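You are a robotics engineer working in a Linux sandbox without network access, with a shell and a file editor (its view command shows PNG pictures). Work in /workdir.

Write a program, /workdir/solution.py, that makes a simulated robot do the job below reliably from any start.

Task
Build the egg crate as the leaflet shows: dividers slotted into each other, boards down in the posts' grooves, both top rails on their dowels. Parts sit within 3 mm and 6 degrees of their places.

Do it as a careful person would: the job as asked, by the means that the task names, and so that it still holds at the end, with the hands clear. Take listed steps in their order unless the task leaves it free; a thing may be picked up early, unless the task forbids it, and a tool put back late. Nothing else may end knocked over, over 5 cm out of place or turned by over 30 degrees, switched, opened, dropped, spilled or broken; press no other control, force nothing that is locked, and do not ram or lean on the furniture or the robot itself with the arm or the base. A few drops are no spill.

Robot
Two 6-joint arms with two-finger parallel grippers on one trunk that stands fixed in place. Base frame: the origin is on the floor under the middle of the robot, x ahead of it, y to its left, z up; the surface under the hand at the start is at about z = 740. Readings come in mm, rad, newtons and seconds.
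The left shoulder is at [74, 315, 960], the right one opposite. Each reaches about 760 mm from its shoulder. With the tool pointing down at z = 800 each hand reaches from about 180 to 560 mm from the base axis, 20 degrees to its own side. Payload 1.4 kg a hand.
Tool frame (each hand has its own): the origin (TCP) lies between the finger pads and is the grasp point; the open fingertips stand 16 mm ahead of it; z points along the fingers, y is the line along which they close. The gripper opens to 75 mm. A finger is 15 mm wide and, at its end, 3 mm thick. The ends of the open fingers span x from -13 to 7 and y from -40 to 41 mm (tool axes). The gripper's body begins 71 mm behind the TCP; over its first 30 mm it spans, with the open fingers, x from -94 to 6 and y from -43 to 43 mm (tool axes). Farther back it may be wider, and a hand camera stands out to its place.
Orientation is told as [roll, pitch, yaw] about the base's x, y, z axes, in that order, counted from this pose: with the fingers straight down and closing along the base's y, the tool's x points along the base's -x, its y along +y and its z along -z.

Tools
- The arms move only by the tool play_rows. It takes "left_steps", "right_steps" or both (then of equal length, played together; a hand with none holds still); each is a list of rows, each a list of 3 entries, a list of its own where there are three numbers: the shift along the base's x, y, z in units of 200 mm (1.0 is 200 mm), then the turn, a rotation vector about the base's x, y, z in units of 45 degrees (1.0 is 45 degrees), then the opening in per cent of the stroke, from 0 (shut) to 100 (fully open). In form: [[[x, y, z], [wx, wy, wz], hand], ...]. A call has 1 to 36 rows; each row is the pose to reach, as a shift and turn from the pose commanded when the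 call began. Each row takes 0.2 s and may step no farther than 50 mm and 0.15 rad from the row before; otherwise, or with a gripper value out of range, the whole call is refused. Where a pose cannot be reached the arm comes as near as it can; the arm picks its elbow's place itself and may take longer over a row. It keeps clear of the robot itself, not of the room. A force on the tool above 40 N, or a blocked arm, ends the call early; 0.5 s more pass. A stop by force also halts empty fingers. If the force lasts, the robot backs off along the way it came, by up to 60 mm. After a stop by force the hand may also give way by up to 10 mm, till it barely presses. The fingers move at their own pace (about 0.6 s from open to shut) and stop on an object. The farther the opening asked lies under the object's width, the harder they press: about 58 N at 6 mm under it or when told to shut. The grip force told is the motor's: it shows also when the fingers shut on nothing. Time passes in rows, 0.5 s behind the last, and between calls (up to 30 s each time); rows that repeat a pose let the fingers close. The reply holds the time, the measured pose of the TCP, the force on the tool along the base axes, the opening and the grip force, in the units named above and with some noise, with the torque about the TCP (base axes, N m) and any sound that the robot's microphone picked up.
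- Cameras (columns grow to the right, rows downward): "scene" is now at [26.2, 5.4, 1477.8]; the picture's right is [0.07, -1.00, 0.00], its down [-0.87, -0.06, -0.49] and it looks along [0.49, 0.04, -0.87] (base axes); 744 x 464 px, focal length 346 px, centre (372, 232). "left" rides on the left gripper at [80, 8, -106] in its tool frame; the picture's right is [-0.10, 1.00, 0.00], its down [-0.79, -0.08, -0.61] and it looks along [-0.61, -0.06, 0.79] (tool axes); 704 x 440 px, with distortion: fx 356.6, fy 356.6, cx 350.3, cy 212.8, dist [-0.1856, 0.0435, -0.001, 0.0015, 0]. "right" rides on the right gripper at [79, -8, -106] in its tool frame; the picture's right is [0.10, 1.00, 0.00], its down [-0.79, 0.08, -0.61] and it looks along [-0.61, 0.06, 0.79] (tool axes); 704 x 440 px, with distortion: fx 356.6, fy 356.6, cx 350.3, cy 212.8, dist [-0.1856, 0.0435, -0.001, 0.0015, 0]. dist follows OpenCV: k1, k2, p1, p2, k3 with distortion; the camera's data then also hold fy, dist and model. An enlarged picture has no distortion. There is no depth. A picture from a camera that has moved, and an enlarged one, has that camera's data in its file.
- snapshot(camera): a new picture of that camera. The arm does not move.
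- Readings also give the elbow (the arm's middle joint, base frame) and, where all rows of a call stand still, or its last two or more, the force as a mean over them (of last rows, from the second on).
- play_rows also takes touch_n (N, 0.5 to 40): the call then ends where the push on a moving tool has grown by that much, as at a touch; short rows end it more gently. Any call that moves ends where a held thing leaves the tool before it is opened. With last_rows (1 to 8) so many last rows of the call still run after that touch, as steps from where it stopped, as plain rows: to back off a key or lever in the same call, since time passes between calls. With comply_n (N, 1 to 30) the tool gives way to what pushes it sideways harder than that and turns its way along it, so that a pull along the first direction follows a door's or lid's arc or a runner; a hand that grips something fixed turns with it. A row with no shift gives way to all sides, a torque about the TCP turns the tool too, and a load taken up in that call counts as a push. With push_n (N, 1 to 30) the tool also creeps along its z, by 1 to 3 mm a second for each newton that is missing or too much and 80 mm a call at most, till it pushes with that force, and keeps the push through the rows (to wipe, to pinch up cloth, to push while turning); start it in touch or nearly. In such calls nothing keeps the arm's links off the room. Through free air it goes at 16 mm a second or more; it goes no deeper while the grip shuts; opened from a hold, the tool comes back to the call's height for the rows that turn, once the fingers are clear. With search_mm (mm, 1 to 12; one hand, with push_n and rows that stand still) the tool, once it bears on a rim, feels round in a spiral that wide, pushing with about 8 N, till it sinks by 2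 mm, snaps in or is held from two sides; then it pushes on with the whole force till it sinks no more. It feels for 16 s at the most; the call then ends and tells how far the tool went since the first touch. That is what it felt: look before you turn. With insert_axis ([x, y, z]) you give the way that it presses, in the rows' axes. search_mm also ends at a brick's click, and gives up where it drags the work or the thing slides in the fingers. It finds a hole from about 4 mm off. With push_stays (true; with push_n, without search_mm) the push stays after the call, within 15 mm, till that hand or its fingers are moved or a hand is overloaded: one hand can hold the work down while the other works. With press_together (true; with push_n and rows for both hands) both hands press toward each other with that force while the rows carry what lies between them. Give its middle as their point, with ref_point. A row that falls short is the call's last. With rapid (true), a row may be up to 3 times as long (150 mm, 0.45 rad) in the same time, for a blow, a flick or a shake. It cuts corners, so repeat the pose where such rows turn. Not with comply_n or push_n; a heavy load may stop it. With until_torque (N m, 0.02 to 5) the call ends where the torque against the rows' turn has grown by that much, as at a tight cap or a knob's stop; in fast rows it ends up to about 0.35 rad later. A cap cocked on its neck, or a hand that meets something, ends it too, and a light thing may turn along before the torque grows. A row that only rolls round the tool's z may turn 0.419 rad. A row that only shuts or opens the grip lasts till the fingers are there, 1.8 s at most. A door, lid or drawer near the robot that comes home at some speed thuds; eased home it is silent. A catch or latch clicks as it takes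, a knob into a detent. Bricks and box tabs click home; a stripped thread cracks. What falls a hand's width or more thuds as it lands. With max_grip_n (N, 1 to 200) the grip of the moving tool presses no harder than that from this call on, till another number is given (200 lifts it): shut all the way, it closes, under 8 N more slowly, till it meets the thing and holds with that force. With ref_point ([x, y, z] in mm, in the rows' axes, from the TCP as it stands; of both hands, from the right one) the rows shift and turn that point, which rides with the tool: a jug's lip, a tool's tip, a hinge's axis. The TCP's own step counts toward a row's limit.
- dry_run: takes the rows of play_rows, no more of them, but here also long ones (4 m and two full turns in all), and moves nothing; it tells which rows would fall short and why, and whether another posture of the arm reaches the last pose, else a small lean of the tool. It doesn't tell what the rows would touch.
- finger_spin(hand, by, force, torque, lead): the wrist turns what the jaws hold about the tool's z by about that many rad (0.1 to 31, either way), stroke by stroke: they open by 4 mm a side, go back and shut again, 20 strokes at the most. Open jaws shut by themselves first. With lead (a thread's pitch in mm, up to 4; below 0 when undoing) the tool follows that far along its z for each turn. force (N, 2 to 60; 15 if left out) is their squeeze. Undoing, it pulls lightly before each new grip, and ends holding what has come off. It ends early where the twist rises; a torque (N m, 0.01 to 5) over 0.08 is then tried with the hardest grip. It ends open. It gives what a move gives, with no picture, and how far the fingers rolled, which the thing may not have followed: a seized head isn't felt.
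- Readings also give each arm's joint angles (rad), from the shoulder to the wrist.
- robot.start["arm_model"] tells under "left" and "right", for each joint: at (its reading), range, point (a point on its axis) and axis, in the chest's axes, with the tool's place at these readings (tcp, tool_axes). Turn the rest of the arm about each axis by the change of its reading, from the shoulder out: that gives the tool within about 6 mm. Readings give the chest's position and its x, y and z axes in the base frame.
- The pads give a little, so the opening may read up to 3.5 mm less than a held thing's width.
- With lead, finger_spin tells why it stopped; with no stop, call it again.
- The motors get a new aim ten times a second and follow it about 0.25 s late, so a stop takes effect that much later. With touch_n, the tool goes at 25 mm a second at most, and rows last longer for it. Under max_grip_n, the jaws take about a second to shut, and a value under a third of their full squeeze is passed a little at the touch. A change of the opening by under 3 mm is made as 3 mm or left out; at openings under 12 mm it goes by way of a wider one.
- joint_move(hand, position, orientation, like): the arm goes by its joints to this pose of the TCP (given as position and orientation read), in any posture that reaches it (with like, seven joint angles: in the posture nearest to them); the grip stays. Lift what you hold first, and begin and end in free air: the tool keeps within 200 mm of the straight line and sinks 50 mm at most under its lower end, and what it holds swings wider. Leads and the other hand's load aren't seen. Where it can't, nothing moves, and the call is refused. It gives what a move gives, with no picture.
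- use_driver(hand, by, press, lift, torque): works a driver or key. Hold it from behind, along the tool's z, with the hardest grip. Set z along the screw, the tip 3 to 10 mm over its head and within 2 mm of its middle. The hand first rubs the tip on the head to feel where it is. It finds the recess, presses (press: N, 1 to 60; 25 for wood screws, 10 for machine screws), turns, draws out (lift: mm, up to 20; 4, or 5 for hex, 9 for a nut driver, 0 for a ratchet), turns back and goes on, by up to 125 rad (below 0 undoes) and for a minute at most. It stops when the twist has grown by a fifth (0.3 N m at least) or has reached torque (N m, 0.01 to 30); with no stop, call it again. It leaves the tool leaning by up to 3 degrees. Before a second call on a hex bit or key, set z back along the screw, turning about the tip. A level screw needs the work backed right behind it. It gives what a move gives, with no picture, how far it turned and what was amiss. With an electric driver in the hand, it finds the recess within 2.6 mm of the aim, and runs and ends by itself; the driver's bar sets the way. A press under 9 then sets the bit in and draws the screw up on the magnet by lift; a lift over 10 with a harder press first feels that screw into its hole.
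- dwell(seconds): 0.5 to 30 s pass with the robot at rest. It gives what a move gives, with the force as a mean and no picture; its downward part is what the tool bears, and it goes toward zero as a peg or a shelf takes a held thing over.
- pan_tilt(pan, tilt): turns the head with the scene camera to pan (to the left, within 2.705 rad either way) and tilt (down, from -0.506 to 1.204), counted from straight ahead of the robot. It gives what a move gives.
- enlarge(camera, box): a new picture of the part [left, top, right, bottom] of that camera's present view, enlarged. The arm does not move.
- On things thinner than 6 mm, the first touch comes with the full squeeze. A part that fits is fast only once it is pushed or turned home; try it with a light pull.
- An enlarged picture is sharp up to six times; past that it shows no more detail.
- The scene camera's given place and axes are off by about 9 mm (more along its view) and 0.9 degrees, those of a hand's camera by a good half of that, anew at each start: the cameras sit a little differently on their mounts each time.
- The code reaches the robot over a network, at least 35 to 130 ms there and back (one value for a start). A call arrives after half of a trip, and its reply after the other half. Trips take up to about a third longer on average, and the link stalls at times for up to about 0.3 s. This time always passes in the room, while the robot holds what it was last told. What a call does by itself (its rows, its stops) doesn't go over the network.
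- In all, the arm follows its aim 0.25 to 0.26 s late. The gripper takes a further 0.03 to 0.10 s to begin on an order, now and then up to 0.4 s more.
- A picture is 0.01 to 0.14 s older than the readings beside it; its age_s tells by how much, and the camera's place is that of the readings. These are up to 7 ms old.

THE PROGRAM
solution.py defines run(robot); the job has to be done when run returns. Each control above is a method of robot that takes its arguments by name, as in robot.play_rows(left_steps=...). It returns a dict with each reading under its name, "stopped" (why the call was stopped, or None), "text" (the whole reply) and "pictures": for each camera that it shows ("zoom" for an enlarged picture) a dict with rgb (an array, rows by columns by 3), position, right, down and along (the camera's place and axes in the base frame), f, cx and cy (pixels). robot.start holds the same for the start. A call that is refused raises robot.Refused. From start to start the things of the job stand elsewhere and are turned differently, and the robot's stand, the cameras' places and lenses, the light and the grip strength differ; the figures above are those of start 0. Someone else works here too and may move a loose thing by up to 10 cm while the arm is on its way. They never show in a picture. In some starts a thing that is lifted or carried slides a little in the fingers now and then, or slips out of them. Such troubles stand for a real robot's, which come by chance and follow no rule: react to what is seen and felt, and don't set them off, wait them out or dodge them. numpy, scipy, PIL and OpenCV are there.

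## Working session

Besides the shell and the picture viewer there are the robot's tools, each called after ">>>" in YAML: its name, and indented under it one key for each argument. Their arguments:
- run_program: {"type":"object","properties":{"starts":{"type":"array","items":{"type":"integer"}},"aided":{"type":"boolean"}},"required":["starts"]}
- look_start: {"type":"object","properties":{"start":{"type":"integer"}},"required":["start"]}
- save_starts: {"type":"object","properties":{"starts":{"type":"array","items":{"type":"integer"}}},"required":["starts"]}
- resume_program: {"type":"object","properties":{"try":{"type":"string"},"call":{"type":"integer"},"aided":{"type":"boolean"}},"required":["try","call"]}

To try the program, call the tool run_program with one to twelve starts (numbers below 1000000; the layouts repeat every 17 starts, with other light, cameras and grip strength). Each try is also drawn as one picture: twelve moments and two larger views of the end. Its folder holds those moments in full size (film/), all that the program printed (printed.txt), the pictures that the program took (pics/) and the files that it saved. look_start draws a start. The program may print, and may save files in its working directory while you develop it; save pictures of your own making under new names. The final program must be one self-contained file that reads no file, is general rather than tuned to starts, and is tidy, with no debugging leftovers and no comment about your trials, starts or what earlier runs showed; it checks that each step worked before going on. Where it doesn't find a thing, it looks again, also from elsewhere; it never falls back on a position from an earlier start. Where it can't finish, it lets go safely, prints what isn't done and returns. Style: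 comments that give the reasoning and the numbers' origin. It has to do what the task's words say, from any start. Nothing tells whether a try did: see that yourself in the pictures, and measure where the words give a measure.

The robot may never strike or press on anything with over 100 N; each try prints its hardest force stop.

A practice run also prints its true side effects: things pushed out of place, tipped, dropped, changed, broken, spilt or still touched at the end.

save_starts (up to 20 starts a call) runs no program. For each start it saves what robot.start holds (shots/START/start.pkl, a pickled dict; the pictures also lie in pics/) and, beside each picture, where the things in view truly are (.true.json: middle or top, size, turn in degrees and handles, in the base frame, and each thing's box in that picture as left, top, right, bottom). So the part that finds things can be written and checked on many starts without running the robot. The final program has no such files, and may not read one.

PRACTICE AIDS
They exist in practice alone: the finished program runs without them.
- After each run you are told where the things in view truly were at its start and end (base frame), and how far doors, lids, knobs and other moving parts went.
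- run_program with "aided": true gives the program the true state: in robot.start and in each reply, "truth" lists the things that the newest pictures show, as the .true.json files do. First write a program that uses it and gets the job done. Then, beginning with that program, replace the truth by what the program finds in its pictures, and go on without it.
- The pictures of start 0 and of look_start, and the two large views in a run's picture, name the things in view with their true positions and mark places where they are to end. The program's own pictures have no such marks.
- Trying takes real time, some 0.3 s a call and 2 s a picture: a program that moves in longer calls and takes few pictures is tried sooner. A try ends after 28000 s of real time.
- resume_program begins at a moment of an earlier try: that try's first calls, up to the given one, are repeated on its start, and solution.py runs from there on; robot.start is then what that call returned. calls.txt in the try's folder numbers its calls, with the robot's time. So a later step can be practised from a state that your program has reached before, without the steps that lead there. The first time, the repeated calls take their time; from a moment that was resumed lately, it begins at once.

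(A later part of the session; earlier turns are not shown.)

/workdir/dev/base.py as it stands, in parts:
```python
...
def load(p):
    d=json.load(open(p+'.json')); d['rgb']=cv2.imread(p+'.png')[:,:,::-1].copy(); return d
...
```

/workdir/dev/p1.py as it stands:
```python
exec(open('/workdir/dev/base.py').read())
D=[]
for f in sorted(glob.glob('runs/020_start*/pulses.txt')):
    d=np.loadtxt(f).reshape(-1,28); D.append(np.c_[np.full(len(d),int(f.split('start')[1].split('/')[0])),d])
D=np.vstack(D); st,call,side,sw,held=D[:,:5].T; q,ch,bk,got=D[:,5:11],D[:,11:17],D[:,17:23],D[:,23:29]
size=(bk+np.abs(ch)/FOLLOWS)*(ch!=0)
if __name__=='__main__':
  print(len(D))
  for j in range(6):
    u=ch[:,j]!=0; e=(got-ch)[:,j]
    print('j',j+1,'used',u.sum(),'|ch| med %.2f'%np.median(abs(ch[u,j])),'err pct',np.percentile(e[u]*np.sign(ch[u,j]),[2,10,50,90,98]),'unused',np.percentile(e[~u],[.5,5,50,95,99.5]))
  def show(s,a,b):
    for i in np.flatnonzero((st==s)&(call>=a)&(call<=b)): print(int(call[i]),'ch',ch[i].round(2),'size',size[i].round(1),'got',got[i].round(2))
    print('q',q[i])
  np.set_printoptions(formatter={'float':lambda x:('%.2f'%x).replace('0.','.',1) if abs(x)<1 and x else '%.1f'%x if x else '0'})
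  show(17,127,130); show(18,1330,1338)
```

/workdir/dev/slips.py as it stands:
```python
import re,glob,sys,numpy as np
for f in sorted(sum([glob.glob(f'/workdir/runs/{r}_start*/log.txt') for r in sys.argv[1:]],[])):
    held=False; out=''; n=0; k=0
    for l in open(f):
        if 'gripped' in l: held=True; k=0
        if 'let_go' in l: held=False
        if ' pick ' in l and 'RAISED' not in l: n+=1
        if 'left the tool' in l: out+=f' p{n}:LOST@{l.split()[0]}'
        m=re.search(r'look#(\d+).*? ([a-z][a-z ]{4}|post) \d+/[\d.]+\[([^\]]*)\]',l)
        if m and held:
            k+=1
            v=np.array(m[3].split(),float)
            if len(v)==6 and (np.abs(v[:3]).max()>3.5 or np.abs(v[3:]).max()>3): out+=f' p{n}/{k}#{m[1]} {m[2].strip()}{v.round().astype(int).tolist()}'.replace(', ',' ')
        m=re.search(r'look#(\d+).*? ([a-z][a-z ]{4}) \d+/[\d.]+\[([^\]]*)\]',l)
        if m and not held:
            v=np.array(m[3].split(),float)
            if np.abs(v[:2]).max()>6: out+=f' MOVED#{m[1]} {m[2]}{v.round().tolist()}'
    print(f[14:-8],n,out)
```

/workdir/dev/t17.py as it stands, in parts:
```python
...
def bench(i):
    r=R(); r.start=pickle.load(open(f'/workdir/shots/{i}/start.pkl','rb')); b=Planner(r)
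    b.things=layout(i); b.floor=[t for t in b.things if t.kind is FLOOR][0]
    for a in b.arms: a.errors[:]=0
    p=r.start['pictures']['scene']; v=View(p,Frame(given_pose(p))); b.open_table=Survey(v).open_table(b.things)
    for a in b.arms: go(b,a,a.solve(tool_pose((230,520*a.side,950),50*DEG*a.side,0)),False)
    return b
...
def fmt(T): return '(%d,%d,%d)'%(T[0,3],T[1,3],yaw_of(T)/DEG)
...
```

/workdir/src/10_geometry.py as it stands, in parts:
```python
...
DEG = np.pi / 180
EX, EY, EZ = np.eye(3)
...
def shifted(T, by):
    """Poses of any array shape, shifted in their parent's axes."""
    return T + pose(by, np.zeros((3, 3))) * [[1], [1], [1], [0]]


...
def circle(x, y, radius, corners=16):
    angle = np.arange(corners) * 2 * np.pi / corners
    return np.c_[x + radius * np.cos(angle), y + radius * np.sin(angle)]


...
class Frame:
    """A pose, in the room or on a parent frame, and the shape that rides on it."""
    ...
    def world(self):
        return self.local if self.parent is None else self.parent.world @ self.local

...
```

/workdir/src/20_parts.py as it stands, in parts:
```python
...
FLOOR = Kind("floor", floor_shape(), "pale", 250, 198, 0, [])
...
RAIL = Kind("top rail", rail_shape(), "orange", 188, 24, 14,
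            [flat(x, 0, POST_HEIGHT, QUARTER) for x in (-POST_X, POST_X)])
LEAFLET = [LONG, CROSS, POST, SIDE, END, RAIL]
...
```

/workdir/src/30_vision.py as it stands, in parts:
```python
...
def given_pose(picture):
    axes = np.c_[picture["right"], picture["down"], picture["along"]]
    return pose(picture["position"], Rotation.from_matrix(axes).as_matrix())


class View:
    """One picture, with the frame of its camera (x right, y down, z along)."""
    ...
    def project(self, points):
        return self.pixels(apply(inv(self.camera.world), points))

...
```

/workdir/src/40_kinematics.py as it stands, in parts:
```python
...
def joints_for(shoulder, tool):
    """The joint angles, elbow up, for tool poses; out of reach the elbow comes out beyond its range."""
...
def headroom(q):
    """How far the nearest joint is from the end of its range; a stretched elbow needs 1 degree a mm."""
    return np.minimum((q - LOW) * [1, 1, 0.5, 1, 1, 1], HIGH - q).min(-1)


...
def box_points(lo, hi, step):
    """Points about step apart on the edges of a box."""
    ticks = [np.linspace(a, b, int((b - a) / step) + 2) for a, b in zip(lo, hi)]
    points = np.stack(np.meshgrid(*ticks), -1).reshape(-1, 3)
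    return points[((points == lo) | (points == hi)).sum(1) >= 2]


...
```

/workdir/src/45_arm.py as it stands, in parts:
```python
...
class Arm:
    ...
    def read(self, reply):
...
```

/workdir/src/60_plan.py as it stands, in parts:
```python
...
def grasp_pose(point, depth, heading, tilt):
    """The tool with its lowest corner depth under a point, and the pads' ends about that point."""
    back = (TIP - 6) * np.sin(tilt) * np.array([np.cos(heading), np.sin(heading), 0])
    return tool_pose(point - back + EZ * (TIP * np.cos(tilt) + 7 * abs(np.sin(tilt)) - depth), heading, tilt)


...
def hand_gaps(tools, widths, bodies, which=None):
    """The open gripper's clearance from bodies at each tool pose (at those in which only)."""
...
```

```bash
cd /workdir && cat src/30_vision.py; cat dev/hook.py; cat dev/lg.sh dev/ed.py dev/build.sh
```

```text
# ----------------------------------------------------------------------------
# Vision: the edges of the known shapes are fitted to the edges in the pictures
# ----------------------------------------------------------------------------
def given_pose(picture):
    axes = np.c_[picture["right"], picture["down"], picture["along"]]
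    return pose(picture["position"], Rotation.from_matrix(axes).as_matrix())


class View:
    """One picture, with the frame of its camera (x right, y down, z along)."""

    def __init__(self, picture, camera):
        self.camera = camera
        self.rgb = np.asarray(picture["rgb"])
        self.size = np.array(self.rgb.shape[1::-1])
        self.f = np.array([picture["f"], picture.get("fy", picture["f"])], float)
        # The given centre counts from the picture's corner, an index from the first pixel's middle.
        self.centre = np.array([picture["cx"], picture["cy"]], float) - 0.5
        self.dist = np.asarray(picture.get("dist", np.zeros(5)), float)
        # The root evens out the contrast of edges in shade and in full light.
        self.tone = cv2.GaussianBlur(np.sqrt(self.rgb.astype(np.float32) + 8) * 16, (0, 0), 0.7)
        self.blind = None

    def pixels(self, local):
        """Pixels of points in the camera's axes."""
        x, y = np.moveaxis(local[..., :2] / np.maximum(local[..., 2:], 1.0), -1, 0)
        if self.dist.any():
            k1, k2, p1, p2, k3 = self.dist
            r2 = x * x + y * y
            gain = 1 + r2 * (k1 + r2 * (k2 + r2 * k3))
            gain = np.where(r2 < 3, gain, 1.0)  # the lens formula only holds inside the picture
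            x, y = (x * gain + 2 * p1 * x * y + p2 * (r2 + 2 * x * x),
                    y * gain + p1 * (r2 + 2 * y * y) + 2 * p2 * x * y)
        return np.stack([x, y], -1) * self.f + self.centre

    def project(self, points):
        return self.pixels(apply(inv(self.camera.world), points))

    def rays(self, pixels):
        """Directions, in the camera's axes, of pixels."""
        K = np.array([[self.f[0], 0, self.centre[0]], [0, self.f[1], self.centre[1]], [0, 0, 1]])
        xy = cv2.undistortPointsIter(np.asarray(pixels, float).reshape(-1, 1, 2), K, self.dist, None, None,
                                     (cv2.TERM_CRITERIA_COUNT, 30, 0))[:, 0]
        return np.c_[xy, np.ones(len(xy))]

    def on_level(self, pixels, z):
        """Where the rays of pixels meet the level z."""
        T = self.camera.world
        rays = self.rays(pixels) @ T[:3, :3].T
        return T[:3, 3] + rays * ((z - T[2, 3]) / rays[:, 2:])

    def inside(self, uv, margin=4):
        ok = ((uv > margin) & (uv < self.size - 1 - margin)).all(-1)
        if self.blind is not None:
            u, v = np.moveaxis(np.clip(uv.round(), 0, self.size - 1).astype(int), -1, 0)
            ok &= self.blind[v, u] == 0
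        return ok

    def faces(self, points):
        """Whether the box round some points reaches into the picture."""
        local = apply(inv(self.camera.world), points)
        uv = self.pixels(local[local[:, 2] > 20])
        return len(uv) > 0 and (uv.max(0) > 0).all() and (uv.min(0) < self.size).all()

    def read(self, image, uv):
        """The image at pixels of any array shape, interpolated."""
        points = uv.reshape(-1, 2).astype(np.float32)
        padded = np.resize(points, (len(points) // 1024 + 1, 1024, 2))  # remap takes 32767 a side at most
        out = cv2.remap(image, padded, None, cv2.INTER_LINEAR, borderMode=cv2.BORDER_REPLICATE)
        return out.reshape(-1, *image.shape[2:])[:len(points)].reshape(*uv.shape[:-1], *image.shape[2:])


def hidden(eye, points, bodies, inset=0.25):
    """Which points lie behind a box of a body. The inset keeps a box from hiding its own edges."""
    out = np.zeros(len(points), bool)
    for body in bodies:
        back = inv(body.world)
        start = apply(back, eye).astype(np.float32)
        rays = (apply(back, points) - start).astype(np.float32)
        scale = (1 / np.where(np.abs(rays) < 1e-6, 1e-6, rays)).T
        boxes = body.shape.boxes + np.array([[inset], [-inset]])

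        def crosses(box, columns):
            t = (box - start).astype(np.float32)[:, :, None] * columns
            enter, leave = np.minimum(*t).max(0), np.maximum(*t).min(0)
            return (enter < leave) & (enter < 1) & (leave > 0)

        near = np.flatnonzero(crosses(np.array([boxes[:, 0].min(0), boxes[:, 1].max(0)]), scale) & ~out)
        if len(near):
            for box in boxes:
                out[near] |= crosses(box, scale[:, near])
    return out


class Marks:
    """The points on the bodies' edges that a view should show, about pitch pixels apart."""

    def __init__(self, view, bodies, screens, pitch=6.0):
        self.view, self.bodies = view, bodies
        eye = view.camera.world[:3, 3]
        owner, rows = [], []
        for i, body in enumerate(bodies):
            s = body.shape.samples
            sight = apply(inv(body.world), eye) - s[:, :3]
            span = np.linalg.norm(sight, axis=1)
            faces1, faces2 = ((sight * s[:, k:k + 3]).sum(1) > 0 for k in (6, 9))
            ok = np.where(s[:, 12] > 0, faces1 != faces2, faces1 | faces2)
            across = np.linalg.norm(np.cross(sight, s[:, 3:6]), axis=1) / span
            every = pitch * span / (1.5 * view.f[0] * np.maximum(across, 0.05))
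            ok &= s[:, 13] % 2 ** np.clip(np.log2(every).round(), 0, 6) == 0
            rows.append(s[ok])
            owner.append(np.full(ok.sum(), i))
        rows, self.owner = np.concatenate(rows), np.concatenate(owner)
        self.place, self.along = rows[:, :3], rows[:, 3:6]
        self.update()
        self.keep(view.inside(self.uv) & (self.local[:, 2] > 20))
        self.keep(~hidden(eye, self.points, screens))

    def keep(self, which):
        for name in ("owner", "place", "along", "points", "local", "uv", "normal"):
            setattr(self, name, getattr(self, name)[which])

    def update(self):
        poses = np.array([b.world for b in self.bodies])[self.owner]
        self.points = np.einsum("nij,nj->ni", poses[:, :3, :3], self.place) + poses[:, :3, 3]
        back = inv(self.view.camera.world)
        self.local = apply(back, self.points)
        self.uv = self.view.pixels(self.local)
        ahead = self.local + 0.1 * np.einsum("nij,nj->ni", poses[:, :3, :3], self.along) @ back[:3, :3].T
        self.normal = unit(self.view.pixels(ahead) - self.uv)[:, ::-1] * (1, -1)

    def slopes(self, frames):
        """Pixels across its edge that each mark moves for a nudge of each frame."""
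        push = np.stack([((self.view.pixels(self.local + 0.01 * e) - self.uv) * self.normal).sum(1)
                         for e in np.eye(3)], 1) * 100
        out = np.zeros((len(push), len(frames), 6))
        for i, frame in enumerate(frames):
            sign = self.moved_by(frame)
            some = np.flatnonzero(sign)
            to_frame = inv(frame.world) @ self.view.camera.world
            turned = push[some] @ to_frame[:3, :3].T * sign[some, None]
            out[some, i] = np.c_[turned, np.cross(apply(to_frame, self.local[some]), turned)]
        return out.reshape(len(push), -1)

    def moved_by(self, frame):
        """1 where the frame carries the mark, -1 where it carries the camera, 0 for both or neither."""
        return np.array([b.rides_on(frame) for b in self.bodies], int)[self.owner] - self.view.camera.rides_on(frame)

    def profiles(self, reach):
        """Edge strength along each mark's normal, at whole pixels from -reach to reach."""
        steps = np.arange(-reach - 1, reach + 2.0)
        tangent = self.normal[:, ::-1] * (1, -1)
        line = self.uv[:, None] + steps[:, None] * self.normal[:, None]
        lines = [self.view.read(self.view.tone, line + k * tangent[:, None]) for k in (-2, 0, 2)]
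        colour = sum(lines) / 3
        across = np.linalg.norm(colour[:, 2:] - colour[:, :-2], axis=2) / 2
        along = np.linalg.norm(lines[2] - lines[0], axis=2)[:, 1:-1] / 4
        # An edge that runs another way than the model's is not the one looked for.
        return np.maximum(across - 1.5 * np.maximum(along - 1, 0), 0) * self.view.inside(line[:, 1:-1], 1)

    def search(self, reach):
        """Finds the edges within reach: their offsets and how sure each is (0 to 1)."""
        strength = self.profiles(reach + 2)
        left, middle, right = strength[:, 1:-3], strength[:, 2:-2], strength[:, 3:-1]
        peak = (middle > left) & (middle >= right) & (middle > FAINT)
        # A sharp step stands out against its flanks, a soft shadow does not.
        crisp = middle - 0.5 * np.minimum(strength[:, :-4], strength[:, 4:])
        # Sharpening draws a faint echo beside each strong edge.
        peak &= middle > 0.25 * cv2.dilate(strength, np.ones((1, 9)))[:, 2:-2]
        self.offsets = np.arange(-reach, reach + 1) + 0.5 * (right - left) / np.maximum(2 * middle - left - right, 1e-6)
        self.sure = peak * np.clip(crisp / CLEAR, 0, 1)
        self.origin, self.searched = self.uv.copy(), self.normal.copy()

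    def residuals(self, width):
        """Offset to the likeliest edge of each mark, and its weight."""
        moved = ((self.uv - self.origin) * self.searched).sum(1)
        offsets = self.offsets - moved[:, None]
        weight = self.sure / (1 + (offsets / width) ** 2) ** 2
        best = weight.argmax(1)[:, None]
        return np.take_along_axis(offsets, best, 1)[:, 0], np.take_along_axis(weight, best, 1)[:, 0]


FAINT, CLEAR = 2.0, 7.0  # edge strengths, tone per pixel: just above the grain, and beyond doubt


def fit(views, bodies, screens, free, widths=(4, 2, 1), means=None):
    """Nudges the free frames ({frame: covariance}) till the bodies' edges lie on the pictures'.

    Each frame is drawn towards its mean, or where it starts. Returns the marks of each view and
    each frame's new covariance."""
    means = {frame: (means or {}).get(frame, frame.local) for frame in free}
    stiffness = block_diag(*[np.linalg.inv(C + 1e-12 * np.eye(6)) for C in free.values()])
    for width in widths:
        marks = [Marks(view, bodies, screens) for view in views]
        marks = [m for m in marks if len(m.uv)]
        for m in marks:
            m.search(int(3 * width + 1))
        for _ in range(4):
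            H = stiffness.copy()
            b = stiffness @ np.concatenate([twist_between(f.local, means[f]) for f in free])
            for m in marks:
                offset, weight = m.residuals(width)
                # Neighbouring marks err alike, so each counts as good to a whole width only.
                J = m.slopes(list(free)) * np.sqrt(weight)[:, None] / width
                H += J.T @ J
                b += J.T @ (offset * np.sqrt(weight) / width)
            for frame, step in zip(free, np.linalg.solve(H, b).reshape(-1, 6)):
                frame.local = nudge(frame.local, step)
            for m in marks:
                m.update()
    C = np.linalg.inv(H)
    return marks, {frame: C[6 * i:6 * i + 6, 6 * i:6 * i + 6] for i, frame in enumerate(free)}


def support(marks, frame=None):
    """How many marks there are (of those that a frame moves), and the share of them that lie on an edge."""
    hits = [np.zeros(0)]
    for m in marks:
        hits.append((m.residuals(1.0)[1] > 0.15)[slice(None) if frame is None else m.moved_by(frame) != 0])
    hits = np.concatenate(hits)
    return len(hits), hits.mean() if len(hits) else 0.0


def merit(marks, frame):
    """The number of a frame's marks that lie on an edge, less a share of those that don't."""
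    count, share = support(marks, frame)
    return count * (share - 0.4)


def edge_distances(view):
    """For each of 8 directions, the distance of every pixel to an edge that runs that way."""
    if not hasattr(view, "distances"):
        gx, gy = (cv2.Sobel(view.tone, cv2.CV_32F, *order) / 8 for order in ((1, 0), (0, 1)))
        xx, yy, xy = (gx * gx).sum(2), (gy * gy).sum(2), (gx * gy).sum(2)
        angle = 0.5 * np.arctan2(2 * xy, xx - yy)
        strength = np.sqrt(xx + yy) * 10
        dx, dy = ((strength * f(angle)).astype(np.int16) for f in (np.cos, np.sin))
        edges = cv2.Canny(dx, dy, 7 * CLEAR, 12 * CLEAR, L2gradient=True) > 0
        if view.blind is not None:
            edges &= view.blind == 0
        view.distances = np.stack([
            cv2.distanceTransform((~(edges & (np.abs(wrap(angle - k * np.pi / 8, np.pi)) < 0.3))).astype(np.uint8),
                                  cv2.DIST_L2, 3) for k in range(8)])
    return view.distances


def hunt(views, bodies, screens, frame, covariance, rng, tries=1500):
    """Moves a frame that may be many pixels off to where most of its edges meet the pictures' edges.

    Draws poses from the covariance, then ever closer round the best ones."""
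    sets = []
    for view in views:
        m = Marks(view, bodies, screens, pitch=10)
        m.keep(m.moved_by(frame) != 0)
        m.keep(rng.permutation(len(m.uv))[:300])
        if len(m.uv):
            way = np.round(np.arctan2(m.normal[:, 1], m.normal[:, 0]) * 8 / np.pi).astype(int) % 8
            sets.append((view, apply(inv(frame.world), m.points), way, inv(view.camera.world) @ frame.world))
    if not sets:
        return
    root = np.linalg.cholesky(covariance + 1e-12 * np.eye(6))

    def shown(view, points, to_camera, draws):
        twists = draws @ root.T
        R, t = Rotation.from_rotvec(twists[:, 3:]).as_matrix(), twists[:, None, :3]
        moved = (points - t) @ R if view.camera.rides_on(frame) else points @ R.transpose(0, 2, 1) + t
        return view.pixels(apply(to_camera, moved).astype(np.float32))

    # How many pixels one standard deviation makes sets the first blur.
    probe = np.r_[np.zeros((1, 6)), np.eye(6)]
    sway = max(np.sqrt(((uv[1:] - uv[0]) ** 2).sum((0, 2)).mean())
               for uv in (shown(v, p, T, probe) for v, p, _, T in sets))
    if sway < 2:
        return
    draws = np.r_[np.zeros((1, 6)), rng.normal(size=(tries, 6)) * 1.2]
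    step = 0.35
    for _ in range(5):
        blur, score = max(1.5, 0.45 * step * sway), 0
        for view, points, way, to_camera in sets:
            uv = shown(view, points, to_camera, draws)
            u, v = np.moveaxis(np.clip(uv.round(), 0, view.size - 1).astype(int), -1, 0)
            near = 1 / (1 + (edge_distances(view)[way, v, u] / blur) ** 2)
            score = score + np.where(view.inside(uv, 0), near, 0.25).sum(1)
        score = score / sum(len(s[1]) for s in sets) - 0.004 * (draws ** 2).sum(1)
        best = draws[np.argsort(-score)[:max(4, int(step * 90))]]
        draws = np.r_[best, best[rng.integers(len(best), size=tries // 2)] + step * rng.normal(size=(tries // 2, 6))]
        step *= 0.5
    frame.local = nudge(frame.local, root @ best[0])


# ---- development hooks: log file and overlays
import time as _time, traceback as _tb, sys as _sys, pickle as _pickle
np.set_printoptions(precision=2,suppress=True,linewidth=200)
_L=open('log.txt','w'); _S={'n':0,'clock':0,'calls':0,'depth':0,'pulses':0}
def _log(*a):
    print('%4d %6.1f'%(_S['calls'],_S['clock']),' '*_S['depth'],*a,file=_L); _L.flush()
def _f(v): return '['+' '.join('%.1f'%x for x in np.ravel(v))+']'
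def _tw(t): return _f(np.r_[t[:3],t[3:]/DEG])
def _draw(view,marks):
    im=np.ascontiguousarray(view.rgb[:,:,::-1]).copy()
    if view.blind is not None:
        b=view.blind>0; im[b]=im[b]*.8+(50,0,0)
    for m in marks:
        if m.view is view:
            for p,w in zip(m.uv,m.residuals(1.)[1]):
                cv2.circle(im,tuple((p*8).round().astype(int)),5,(0,255,0) if w>.15 else (255,0,255),-1,cv2.LINE_AA,3)
    return cv2.copyMakeBorder(im,0,max(0,470-im.shape[0]),0,0,0)[:470]
class _Robot:
    def __init__(s,r): s._r=r
    def __getattr__(s,k):
        v=getattr(s._r,k)
        if k in('start','Refused'): return v
        def f(**kw):
            _S['calls']+=1
            out=v(**kw); _S['clock']=out.get('clock',_S['clock']); _S['last']=out
            if out.get('stopped'): _log('STOPPED',k,out['text'][:300])
            elif k=='play_rows' and any(w in out['text'] for w in('thud','click','sound','short','hear')): _log('TEXT',out['text'][:300])
            return out
        return f
def _wrap(cls,name,after=None,before=None):
    if not hasattr(cls,name): return
    f=getattr(cls,name)
    def g(self,*a,**k):
        c=before(self,*a,**k) if before else _log(name,*[getattr(x,'name',None) or getattr(getattr(x,'part',0),'name','') for x in a])
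        _S['depth']+=1
        try: r=f(self,*a,**k)
        except Exception as e:
            _S['depth']-=1
            if after and name=='look': after(self,c,None,*a,**k)
            _log(name,'RAISED',type(e).__name__,e); raise
        _S['depth']-=1
        if after: after(self,c,r,*a,**k)
        return r
    setattr(cls,name,g)
def _b_look(self,views,*w,**k): return [a.hand.local for a in self.arms],[t.local for t in w],_time.time()
def _a_look(self,c,r,views,*w,**k):
    _S['n']+=1
    s='look#%d %.1fs'%(_S['n'],_time.time()-c[2])+''.join(' %d/%.2f'%support([m]) for m in self.marks)
    for a,T in zip(self.arms,c[0]):
        d=twist_between(T,a.hand.local)
        if np.abs(d).max()>0 and views[0].camera is a.camera: s+=' hand'+_tw(d)
    for t,T in zip(w,c[1]): s+=' %s %d/%.2f'%(t.name[:5],*support(self.marks,t))+(_tw(twist_between(T,t.local)) if t.parent is not None else _f(twist_between(T,t.local)[[0,1,5]]*(1,1,1/DEG)))
    if w and _S.get('place') is not None and w[0].kind in LEAFLET and self.floor in w: s+=' AT'+_tw(twist_between(self.floor.world@_S['place'],w[0].world))
    if w and w[0].parent is None: s+=' @'+_f(np.r_[w[0].world[:2,3],yaw_of(w[0].world)/DEG])+' z%.1f'%[a for a in self.arms if views[0].camera is a.camera or views[0].camera is self.head][0].hand.world[2,3]
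    _log(s)
    cv2.imwrite('look%03d.jpg'%_S['n'],np.hstack([_draw(v,self.marks) for v in views]),[cv2.IMWRITE_JPEG_QUALITY,88])
_wrap(Bench,'look',_a_look,_b_look)
_wrap(Bench,'seek',lambda self,c,r,v,s,sc,f,l:_log('  seek moved',f.name or 'hand',_tw(twist_between(c,f.local))) if r else 0,lambda self,v,s,sc,f,l:f.local)
def _b_ins(self,arm,part,place): _S['place']=place; _log('insert',part.name,_f(place[:2,3]))
_wrap(Job,'insert',None,_b_ins)
for _n in('pick','watch','park','let_go','slide','recover','survey','put_down','take_stock','mend'): _wrap(Job,_n)
_wrap(Job,'drag',lambda self,c,r,arm,t,path:_log('dragged',_f(np.r_[t.world[:2,3],yaw_of(t.world)/DEG]),'goal',_f(np.r_[path[-1][:2,3],yaw_of(path[-1])/DEG])),lambda self,arm,t,path:_log('drag',arm.name,t.name,_f(np.r_[t.world[:2,3],yaw_of(t.world)/DEG]),len(path)))
def _a_grip(self,c,r,arm,thing,g,*a,**k): _log('gripped',arm.width,'cost %.1f'%GRASPS[thing.kind].cost[g],'q',_f(arm.q/DEG))
_wrap(Job,'grip',_a_grip)
_wrap(Job,'lower',lambda self,c,r,arm,part,goal,*a,**k:_log('lowered',_f(c),'->',_tw(twist_between(goal,part.world))),lambda self,arm,part,goal,*a,**k:self.heights(part,goal))
_P=open('pulses.txt','w')
def _b_pulse(self,c): _S['pulses']+=1; _S['bk']=self.breakaway.copy(); return self.q
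def _a_pulse(self,c,r,ch):
    sw=_sys._getframe(2).f_code.co_name!='settle'
    if sw: _log('swing',_f(ch[1]/DEG*10),_f((self.q-c)/DEG*10))
    print(_S['calls'],self.side,int(sw),int(self.held is not None),*['%.3f'%v for v in np.r_[c,ch,_S['bk'][(ch<0).astype(int),np.arange(6)],self.q-c]/DEG],file=_P); _P.flush()
_wrap(Arm,'pulse',_a_pulse,_b_pulse)
_wrap(Job,'thread',lambda self,c,r,*a:0 if r else _log('RETREAT'),lambda self,arm,*a:_log('thread q',_f(arm.q/DEG)))
_wrap(Arm,'settle',lambda self,c,r,goal,*a,**k:_log('settle',c[1],_S['pulses']-c[0],'pulses -> %.2f'%r,_tw(twist_between(goal,self.hand.world))),lambda self,goal,*a,**k:(_S['pulses'],_tw(twist_between(goal,self.hand.world))))
_wrap(Bench,'find_fingers',lambda self,c,r,arm,*a:_log('fingers',r,_tw(twist_between(c,arm.camera.local))),lambda self,arm,*a:arm.camera.local)
def _a_kit(self,c,r,*a):
    _log('kit',[(t.name,_f(np.r_[t.world[:2,3],yaw_of(t.world)/DEG]),'%.2f'%support(self.marks,t)[1]) for t in self.things if t.parent is None])
_wrap(Bench,'find_kit',_a_kit)
_wrap(Job,'prepare',lambda self,c,r:[_log(a.name,'errors',_f(a.errors[:12]/DEG),_tw(a.errors[12:18]),_tw(a.errors[18:])) for a in self.arms])
_run=run
def run(robot):
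    t0=_time.time()
    try: _run(_Robot(robot))
    except Exception: _log(_tb.format_exc()); print(_tb.format_exc()[-700:])
    _log('END real %.0f s'%(_time.time()-t0))
#!/bin/bash
# lg.sh run/start [from] [to] : compact log
sed -n "${2:-1},${3:-9999}p" /workdir/runs/${1/\//_start}/log.txt | sed -E 's/^ *([0-9]+) +[0-9.]+ +/\1 /; s/ [0-9.]+s / /; s/-0\.0/0/g; s/0\.0\b/0/g; s/\b0\./\./g; s/ floor [0-9]+\/[0-9.]+//' | cut -c1-${W:-200}
def sub(p,*pairs):
    p='/workdir/'+p; s=open(p).read()
    for a,b in zip(pairs[::2],pairs[1::2]):
        assert s.count(a)==1,(p,a,s.count(a))
        s=s.replace(a,b)
    open(p,'w').write(s)
def between(p,a,b,new):
    """replace from the start of a up to (not including) b"""
    p='/workdir/'+p; s=open(p).read()
    assert s.count(a)==1,(p,a,s.count(a))
    i=s.index(a); j=s.index(b,i+1) if b else len(s)
    open(p,'w').write(s[:i]+new+s[j:])
#!/bin/bash
# build.sh [extra files...] : solution.py from src/*.py (+ dev extras)
cd /workdir; : > solution.py
first=1
for f in src/*.py "$@"; do [ $first = 1 ] || printf '\n\n' >> solution.py; first=0; cat $f >> solution.py; done
python3 -m py_compile solution.py && wc -l solution.py
```

```bash
cd /workdir && cat src/40_kinematics.py; cat dev/p2.py; ls runs | tail -20; cat dev/t17.py dev/base.py
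```

```text
# ----------------------------------------------------------------------------
# The arm's geometry. Joints, alike for both arms and all 0 with the upper arm upright and the rest
# ahead: turn about z, three pitches about y, the wrist's swing about z, the roll about the tool.
# Lengths and ranges are those of robot.start["arm_model"].
# ----------------------------------------------------------------------------
LINKS = np.array([(0, 0, 0), (20, 0, 0), (0, 0, 264), (245, 0, 60), (74, 0, 0), (0, 0, 0)], float)
AXES = [2, 1, 1, 1, 2, 0]
FLANGE = pose((166.3, 0, -44), [(0, 0, 1), (0, 1, 0), (-1, 0, 0)])
# The turn stops where the arm would pass the trunk. The elbow stops 26 degrees short of straight:
# beyond that the robot bends it by itself, by about a degree at each call.
LOW = np.array([-110, -88, -50, -88, -88, -118]) * DEG
HIGH = np.array([110, 118, 84, 88, 88, 118]) * DEG
DOWN = np.diag([-1.0, 1.0, -1.0])  # the tool's axes at orientation [0, 0, 0]


def about(axis, angle):
    """Poses that turn about a coordinate axis, for angles of any array shape."""
    T = np.tile(np.eye(4), (*np.shape(angle), 1, 1))
    i, j = (axis + 1) % 3, (axis + 2) % 3
    T[..., i, i] = T[..., j, j] = np.cos(angle)
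    T[..., j, i] = np.sin(angle)
    T[..., i, j] = -np.sin(angle)
    return T


def chain(shoulder, q):
    """The poses of the six links and of the tool."""
    frames, T = [], shoulder
    for i in range(6):
        T = T @ pose(LINKS[i]) @ about(AXES[i], q[..., i])
        frames.append(T)
    return frames + [T @ FLANGE]


def joints_for(shoulder, tool):
    """The joint angles, elbow up, for tool poses; out of reach the elbow comes out beyond its range."""
    T = inv(shoulder) @ tool @ inv(FLANGE)
    x, y, z = np.moveaxis(T[..., :3, 3], -1, 0)
    turn = np.arctan2(y, x)
    R = about(2, -turn) @ T
    # The pitch is counted from straight down, so that it never has to wrap.
    pitch = QUARTER + np.arctan2(-R[..., 0, 0], -R[..., 2, 0])
    swing = np.arcsin(np.clip(R[..., 1, 0], -1, 1))
    roll = np.arctan2(-R[..., 1, 2], R[..., 1, 1])
    out = np.hypot(x, y) - LINKS[1, 0] - LINKS[4, 0] * np.cos(pitch)
    up = z + LINKS[4, 0] * np.sin(pitch)
    upper, fore = LINKS[2, 2], np.linalg.norm(LINKS[3])
    cosine = (out ** 2 + up ** 2 - upper ** 2 - fore ** 2) / (2 * upper * fore)
    bend = np.arccos(np.clip(cosine, -1, 1)) - np.maximum(cosine - 1, 0)
    lean = np.arctan2(out, up) - np.arctan2(fore * np.sin(bend), upper + fore * np.cos(bend))
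    elbow = bend - np.arctan2(LINKS[3, 0], LINKS[3, 2])
    return np.stack([turn, lean, elbow, pitch - lean - elbow, swing, roll], -1)


def headroom(q):
    """How far the nearest joint is from the end of its range; a stretched elbow needs 1 degree a mm."""
    return np.minimum((q - LOW) * [1, 1, 0.5, 1, 1, 1], HIGH - q).min(-1)


def drawn_in(q):
    """Joint angles with an overstretched elbow bent into its range; the tool keeps its direction."""
    excess = np.maximum(LOW[2] - q[..., 2:3], 0)
    return np.clip(q + excess * [0, -0.5, 1, -0.5, 0, 0], LOW, HIGH)


def point_slopes(frames, points):
    """The velocities of points on the tool for each joint: points by 3 by 6."""
    axes = np.array([T[:3, axis] for T, axis in zip(frames, AXES)])
    origins = np.array([T[:3, 3] for T in frames[:6]])
    return np.cross(axes, np.reshape(points, (-1, 1, 3)) - origins).transpose(0, 2, 1)


def tool_pose(p, heading, tilt):
    """Fingers down and leaning by tilt towards the heading; the camera is on the other side."""
    return pose(p, rot((0, 0, heading)) @ rot((0, -tilt, 0)) @ DOWN)


# ----------------------------------------------------------------------------
# The gripper's outline in the tool's axes, measured in pictures of the hands
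# ----------------------------------------------------------------------------
STROKE, TIP = 75.0, 16.0
# A finger is a plate, straight on the camera's side at x = 7: z, its far edge's x, its thickness.
FINGER = np.array([(TIP, -7, 2.0), (-11, -28, 6.0), (-40, -52, 17), (-52, -68, 21.5), (-65, -92, 23.3), (-73, -94, 23.3)])


@cache
def gripper_balls(opening):
    """Balls (x, y, z, radius) that cover the hand, small and close together at the fingertips."""
    balls = []
    for z in (16, 12, 8, 3, -2, -8, -14, -21, -28, -36, -45, -55):
        far, thick = (np.interp(-z, -FINGER[:, 0], FINGER[:, k]) for k in (1, 2))
        for x in np.linspace(far, 7, 4 if z > 0 else 6):
            balls += [(x, side * (opening / 2 + y), z, 0) for side in (-1, 1) for y in (0, thick)]
    wide = max(opening / 2 + 12, 32)
    balls += [(x, y, -78, 14) for x in (-82, -57, -31, -5) for y in np.linspace(-wide, wide, 4)]
    balls += [(-44, 0, z, 42) for z in (-120, -160, -200)]
    balls += [(x, 0, -120, 10) for x in (15, 35, 55)] + [(85, 0, -112, 22)]
    return np.array(balls)


def arm_balls(frames):
    """Balls that cover the upper arm and the forearm."""
    shoulder, elbow, wrist = (frames[i][..., :3, 3] for i in (1, 2, 3))
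    centres = [a + (b - a) * s for a, b in ((shoulder, elbow), (elbow, wrist)) for s in (0.25, 0.5, 0.75, 1)]
    centres = np.stack(centres, -2)
    return np.concatenate([centres, np.full((*centres.shape[:-1], 1), 55.0)], -1)


def carried(tools, balls):
    """Balls in the tool's axes, brought to tool poses."""
    centres = balls[:, :3] @ np.swapaxes(tools[..., :3, :3], -1, -2) + tools[..., None, :3, 3]
    return np.concatenate([centres, np.broadcast_to(balls[:, 3:], (*centres.shape[:-1], 1))], -1)


def clearance(balls, bodies, table=TABLE, enough=30.0):
    """The smallest gap between each set of balls and the table or the bodies' boxes."""
    row = balls.reshape(-1, 4)
    gap = np.minimum(row[:, 2] - row[:, 3] - table, enough)
    for body in bodies:
        T, boxes = body.world, body.shape.boxes
        lo, hi = boxes[:, 0].min(0), boxes[:, 1].max(0)
        local = (row[:, :3] - T[:3, 3]) @ T[:3, :3]
        near = np.flatnonzero((np.maximum(lo - local, local - hi).max(1) < row[:, 3] + enough))
        for lo, hi in boxes if len(near) else []:
            beyond = np.maximum(lo - local[near], local[near] - hi)
            distance = np.linalg.norm(np.maximum(beyond, 0), axis=1) + np.minimum(beyond.max(1), 0)
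            gap[near] = np.minimum(gap[near], distance - row[near, 3])
    return gap.reshape(balls.shape[:-1]).min(-1)


def finger_corners(opening, side, rows):
    return np.array([(x, side * (opening / 2 + y), z) for z, far, thick in FINGER[rows]
                     for x in (far, 7) for y in (0, thick)])


def fingers_shape(opening):
    """The fingertips' outline as the hand's own camera sees it: the near outer edge and the pad's far edge."""
    shape = Shape()
    for side in (-1, 1):
        outer = [(7, thick, z) for z, _, thick in FINGER[:2]]
        inner = [(7, 0, TIP)] + [(far, 0, z) for z, far, _ in FINGER[:2]]
        for line in (outer, inner):
            line = (np.array(line) + (0, opening / 2 + 0.25, 0)) * (1, side, 1)
            shape.edges += [(a, b, EX, EX, False) for a, b in zip(line, line[1:])]
    return shape


def box_points(lo, hi, step):
    """Points about step apart on the edges of a box."""
    ticks = [np.linspace(a, b, int((b - a) / step) + 2) for a, b in zip(lo, hi)]
    points = np.stack(np.meshgrid(*ticks), -1).reshape(-1, 3)
    return points[((points == lo) | (points == hi)).sum(1) >= 2]


# Boxes that cover the arm in pictures: (link, corner, corner). The first is the gripper's slide.
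COVERS = [(link, box_points(np.array(lo, float), np.array(hi, float), 25)) for link, lo, hi in [
    (6, (-96, -46, -95), (7, 46, -63)), (6, (-76, -32, -170), (-12, 32, -90)), (6, (-20, -20, -138), (108, 20, -92)),
    (3, (-40, -42, -45), (112, 42, 95)), (2, (-45, -52, -45), (285, 52, 105)), (1, (-50, -58, -60), (50, 58, 310))]]
__name__='x'; exec(open('/workdir/dev/p1.py').read())
from scipy.optimize import least_squares
tau=np.array(gravity_torques(chain(np.eye(4),q*DEG)))
im=np.full((2*330,3*420,3),255,np.uint8)
for k,j in enumerate((1,2,3)):
    u=(ch[:,j]!=0); s=np.sign(ch[:,j]); t=tau[:,j]; lo,hi=np.percentile(t[u],[3,97]); print('j',j+1,'tau',lo,hi)
    for r,sg in enumerate((1,-1)):
        for i in np.flatnonzero(u&(s==sg)):
            c=np.clip((t[i]-lo)/(hi-lo),0,1); cv2.circle(im,(int(k*420+size[i,j]*100),int(r*330+280-got[i,j]*sg*150)),2,(255*(1-c),0,255*c) if not sw[i] else (255*(1-c),180,255*c),-1)
        cv2.line(im,(k*420,r*330+280),(k*420+400,r*330+280),(0,0,0)); cv2.putText(im,f'j{j+1} {sg}',(k*420+5,r*330+20),0,.6,(0,0,0))
        for x in range(5): cv2.line(im,(k*420+100*x,r*330+275),(k*420+100*x,r*330+285),(0,0,0))
cv2.imwrite('dev/a.png',im)
arm=st*2+(side>0); ids=np.unique(arm); ai=np.searchsorted(ids,arm)
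for j in range(6):
    u=(ch[:,j]!=0); s=np.sign(ch[u,j]); t=tau[u,j]; y=got[u,j]*s; z=size[u,j]; a=ai[u]; n=len(ids)
    oth=np.sign(ch[u])*s[:,None]; oth[:,j]=0
    def f(p,mode):
        b=p[1]+p[7:7+n][a]+s*p[7+n:7+2*n][a]+(p[2]*abs(t)+p[3]*t*s+p[4]*s if mode else 0)
        if mode>1: b=b+oth@p[7+2*n:]
        return p[0]*np.logaddexp(0,(z-b)/.08)*.08
    for mode in (0,1,2):
        r=least_squares(lambda p:np.r_[f(p,mode)-y,.15*p[7:],.01*p[2:7]],np.r_[.7,1.2,np.zeros(5+2*n+6)],loss='soft_l1',f_scale=.15)
        e=f(r.x,mode)-y; print('j',j+1,mode,'now %.3f fit %.3f'%(np.mean(abs(y-abs(ch[u,j]))),np.mean(abs(e))),r.x[:5],'arm sd',r.x[7:7+n].std().round(2),r.x[7+n:7+2*n].std().round(2),r.x[-6:] if mode>1 else '')
015_start3
015_start6
015_start9
016_start15
016_start7
017_start15
017_start7
018_start0
018_start11
018_start6
018_start7
019_start11
020_start17
020_start18
020_start19
020_start20
020_start21
020_start22
020_start25
020_start26
exec(open('/workdir/dev/base.py').read())
class R: pass
def bench(i):
    r=R(); r.start=pickle.load(open(f'/workdir/shots/{i}/start.pkl','rb')); b=Planner(r)
    b.things=layout(i); b.floor=[t for t in b.things if t.kind is FLOOR][0]
    for a in b.arms: a.errors[:]=0
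    p=r.start['pictures']['scene']; v=View(p,Frame(given_pose(p))); b.open_table=Survey(v).open_table(b.things)
    for a in b.arms: go(b,a,a.solve(tool_pose((230,520*a.side,950),50*DEG*a.side,0)),False)
    return b
def go(b,a,q,plan=True):
    if plan:
        try: b.route(a,q)
        except Halt as e: print('   !!',e,q/DEG)
    a.q=q; a.hand.local=a.links(q)[-1]
def fmt(T): return '(%d,%d,%d)'%(T[0,3],T[1,3],yaw_of(T)/DEG)
def slide(b,t,path):
    if len(path)==1: print('  stays'); return
    for r in b.in_the_way(t,path):
        m=b.lay_aside(r,[Frame(T,t.shape) for T in path[::2]]); print('  aside',m.arm.name,fmt(r.world),fmt(m.place)); r.local=m.place
    s=''
    while len(path)>1:
        a,g,n=b.handle(t,path); s+=f' {a.name}:{n} w{GRASPS[t.kind].width[g]} c{GRASPS[t.kind].cost[g]:.1f}'
        if n<2: s+=' STUCK'; break
        s=fmt(t.world)+s if len(path)==13 else s
        t.local=path[n-1]; path=path[n-1:]
    print('  slide',t.name,s,fmt(t.world))
def sketch(b,im,col=None):
    def px(p): return np.c_[240-p[:,1]*.3,320-p[:,0]*.3].round().astype(np.int32)
    for t in b.things: cv2.polylines(im,[cv2.convexHull(px(corners(t)))],True,col,1)
if __name__=='__main__':
  for i in map(int,sys.argv[1:]):
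    b=bench(i); t0=time.time(); print(i)
    try:
        slide(b,b.floor,b.floor_slide()); print('  t %.1f'%(time.time()-t0),end='')
        for kind in LEAFLET:
            s=''
            while b.vacant(kind):
                m=b.next_move(kind)
                if m is None:
                    st=b.loose(kind)[0].parent
                    if st is None or st.kind not in GRASPS: raise Halt('no move '+kind.name)
                    p=b.stand_slide(st); slide(b,st,p)
                    if len(p)==1: raise Halt('stuck '+kind.name)
                    continue
                G=GRASPS[kind]; a=m.arm; o=a.partner; go(b,o,b.lookout(o)); a.width=G.width[m.grasp]+14
                T=m.part.world@G.take[m.grasp]; go(b,a,drawn_in(a.solve(T@pose((0,0,-G.depth-15)))))
                go(b,a,a.solve(shifted(T,(0,0,20))),False); m.part.parent=a.hand; m.part.local=inv(G.hold[m.grasp]); a.held=m.part; a.width-=14
                T=b.floor.world@m.place@G.hold[m.grasp]; go(b,a,drawn_in(a.solve(shifted(T,(0,0,ENTRY[kind]+15)))))
                m.part.parent=b.floor; m.part.local=m.part.place=m.place; a.held=None
                s+=' %s%.1f'%(a.name[0],G.cost[m.grasp])
            print(' |',kind.name[:4]+s,end='')
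    except Halt as e: print('  HALT',e)
    print(' t %.1f'%(time.time()-t0))
import json,pickle,time,glob,sys
for f in sorted(glob.glob('/workdir/src/*.py')): exec(compile(open(f).read(),f,'exec'))
np.set_printoptions(precision=2,suppress=True,linewidth=170)
def load(p):
    d=json.load(open(p+'.json')); d['rgb']=cv2.imread(p+'.png')[:,:,::-1].copy(); return d
def draw(view,marks,scale=1):
    im=cv2.resize(view.rgb[:,:,::-1],None,fx=scale,fy=scale,interpolation=cv2.INTER_LINEAR).copy()
    if view.blind is not None:
        b=cv2.resize(view.blind,im.shape[1::-1],interpolation=cv2.INTER_NEAREST)>0; im[b]=im[b]*.7+(70,0,0)
    m=[m for m in marks if m.view is view]
    if m:
        m=m[0]
        w=m.residuals(1.)[1] if hasattr(m,'sure') else np.ones(len(m.uv))
        for p,ww in zip(m.uv,w):
            cv2.circle(im,tuple((((p+.5)*scale-.5)*8).round().astype(int)),6,(0,255,0) if ww>.15 else (255,0,255),-1,cv2.LINE_AA,3)
    return im
KINDS={'egg crate floor':(FLOOR,758),'corner post':(POST,756),'long divider':(LONG,748),'long side board':(SIDE,748),'end board':(END,748),'top rail':(RAIL,740),'cross divider':(CROSS,748)}
def truth_things(t):
    T=[Thing(KINDS[x['name']][0],flat(*x['centre'][:2],KINDS[x['name']][1],x['yaw']*DEG)) for x in t if x['name'] in KINDS]
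    for r in RACKS:
        ps=[p for p in T if p.kind in [k for k,_ in r.stock]]
        if len(ps)!=len(r.stock): continue
        c=np.mean([p.world[:2,3] for p in ps],0)
        yaw=yaw_of(ps[0].world) if r.name!='post block' else yaw_of(max(ps,key=lambda p:p.world[1,3]).world)+QUARTER
        rk=Thing(r,flat(*c,740,yaw)); T.append(rk)
        for p in ps: p.attach(rk)
    return T
def layout(i): return truth_things(pickle.load(open('/workdir/dev/layouts.pkl','rb'))[i%17])
```

```bash
cd /workdir && export OMP_NUM_THREADS=1 && cat > dev/t20.py <<'EOF'
__name__='x'; exec(open('/workdir/dev/t17.py').read())
for i in range(17):
    b=bench(i)
    for r in [t for t in b.things if t.kind is RAIL]:
        s='%d %s'%(i,fmt(r.world))
        for offs,skews,tilts in (((-55,-28,0,28,55),(0,),(0,15,29,40,50)),((-82,82),(0,),(0,15,29,40,50,60)),((-82,-55,0,55,82),(-20,20),(0,15,29,40,50,60)),((-82,-55,0,55,82),(-40,40),(0,15,29,40,50,60))):
            T=np.array([r.world@grasp_pose(np.array((x,0,14.)),11,h+k*DEG,t*DEG) for x in offs for h in (0,np.pi) for k in skews for t in tilts])
            ok=hand_gaps(T,np.full(len(T),24 if skews==(0,) else 40),[t for t in b.things if t is not r and t.kind is not FLOOR and (t.kind not in LEAFLET or t.kind is RAIL)])>2
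            s+=' |'+' '.join('%3.0f'%(np.where(ok,np.minimum(*(headroom(joints_for(a.shoulder,shifted(T,EZ*z))) for z in (0,20))),-9).max()/DEG) for a in b.arms)
        if r.world[0,3]>520: print(s)
EOF
python3 dev/t20.py; python3 dev/slips.py 2>&1 | head -3; grep -n "STOPPED" runs/020_start21/log.txt | cut -c1-200; sed -n 1,200p runs/020_start21/calls.txt | tail -6 | cut -c1-200
```

```text
8 (540,-132,3) |  7  44 | 11  42 | 20  43 | 24  42
13 (701,-180,72) |-72 -21 |-72 -21 |-53   5 |-40  15
77: 136  183.1   STOPPED play_rows clock: 183.1
131 175.9 s play_rows
132 178.0 s play_rows
133 180.2 s play_rows
134 180.3 s snapshot
135 180.5 s enlarge
136 183.1 s play_rows
```

```bash
cd /workdir && export OMP_NUM_THREADS=1 && sed -i 's/if r.world\[0,3\]>520: print(s)/if i in (7,15): print(s)/' dev/t20.py && python3 dev/t20.py; python3 dev/t17.py 15 2>&1 | cut -c1-400
```

```text
7 (200,-284,76) | 27  22 | 31  27 | 34  28 | 35  29
7 (291,-192,-95) | 35  44 | 38  44 | 42  44 | 42  44
15 (201,-326,88) | 24  19 | 28  23 | 30  25 | 27  26
15 (312,-320,90) | 16  41 | 21  44 | 24  44 | 23  44
15
  slide floor (304,22,0) left:13 w14 c0.0 (340,20,0)
  t 1.4 | long l0.3 l0.3 | cros r0.1 r0.1 r0.3 | post l0.8 l0.8 l0.3 l0.0 | side l0.4 l0.3 | end  r0.1 r0.8  HALT no move top rail
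 t 8.5
```

```bash
cd /workdir && ls runs/017_start15 | head -30; ls runs/017_start15/film | head -20; python3 - <<'EOF'
import pickle,numpy as np
for i in range(0,20):
    try: s=pickle.load(open(f'/workdir/shots/{i}/start.pkl','rb'))
    except Exception as e: continue
    print(i,s['chest position'],np.round(s['arm_model']['right']['point'][0]),np.round(s['pictures']['scene']['position']))
EOF
```

```text
calls.txt
film
film.png
log.txt
look001.jpg
look002.jpg
look003.jpg
look004.jpg
look005.jpg
look006.jpg
look007.jpg
look008.jpg
look009.jpg
look010.jpg
look011.jpg
look012.jpg
look013.jpg
look014.jpg
look015.jpg
look016.jpg
look017.jpg
look018.jpg
look019.jpg
look020.jpg
look021.jpg
look022.jpg
look023.jpg
look024.jpg
look025.jpg
look026.jpg
00_0s.png
01_39s.png
02_80s.png
03_128s.png
04_179s.png
05_253s.png
06_349s.png
07_484s.png
08_632s.png
09_779s.png
10_910s.png
11_1034s.png
0 [0.0, 0.0, 960.0] [  60. -300.  -41.] [  26.    5. 1478.]
1 [-0.1, -0.1, 960.0] [  60. -300.  -41.] [  26.    9. 1478.]
2 [-0.1, -0.0, 960.1] [  60. -300.  -41.] [  18.    2. 1471.]
3 [0.0, 0.2, 960.0] [  60. -300.  -41.] [  27.    3. 1479.]
4 [-0.1, 0.1, 960.0] [  60. -300.  -41.] [  25.   -9. 1477.]
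5 [0.1, 0.0, 960.2] [  60. -300.  -41.] [ 2.700e+01 -1.000e+00  1.478e+03]
6 [-0.2, 0.1, 960.0] [  60. -300.  -41.] [  27.   34. 1486.]
7 [0.0, 0.1, 960.1] [  60. -300.  -41.] [  20.    8. 1473.]
8 [0.0, 0.0, 959.9] [  60. -300.  -41.] [  26.   -5. 1478.]
9 [-0.2, 0.0, 960.0] [  60. -300.  -41.] [  27.   27. 1483.]
10 [0.1, -0.0, 959.8] [  60. -300.  -41.] [  27.    6. 1479.]
11 [0.1, -0.1, 959.9] [  60. -300.  -41.] [  26.    2. 1478.]
12 [-0.2, 0.1, 959.9] [  60. -300.  -41.] [  27.    3. 1479.]
13 [-0.1, 0.2, 959.9] [  60. -300.  -41.] [  26.   12. 1478.]
14 [0.0, 0.2, 960.0] [  60. -300.  -41.] [  24.   14. 1477.]
15 [-0.1, -0.1, 960.1] [  60. -300.  -41.] [  32.   -3. 1483.]
16 [-0.1, -0.1, 959.9] [  60. -300.  -41.] [  24.   13. 1477.]
```

```bash
cd /workdir && export OMP_NUM_THREADS=1 && cat > dev/t21.py <<'EOF'
__name__='x'; exec(open('/workdir/dev/t17.py').read())
ims=[]
for i in (15,7):
    b=bench(i); p=b.robot.start['pictures']['scene']; v=View(p,Frame(given_pose(p)))
    im=np.ascontiguousarray(v.rgb[:,:,::-1])
    for q in v.project(box_points(np.array([0,-520,800.]),np.array([180,520,865.]),15)): cv2.circle(im,tuple(q.round().astype(int)),1,(255,0,255),-1)
    ims.append(im)
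cv2.imwrite('dev/a.png',np.hstack(ims))
EOF
python3 dev/t21.py
```

```text
(no output)
```

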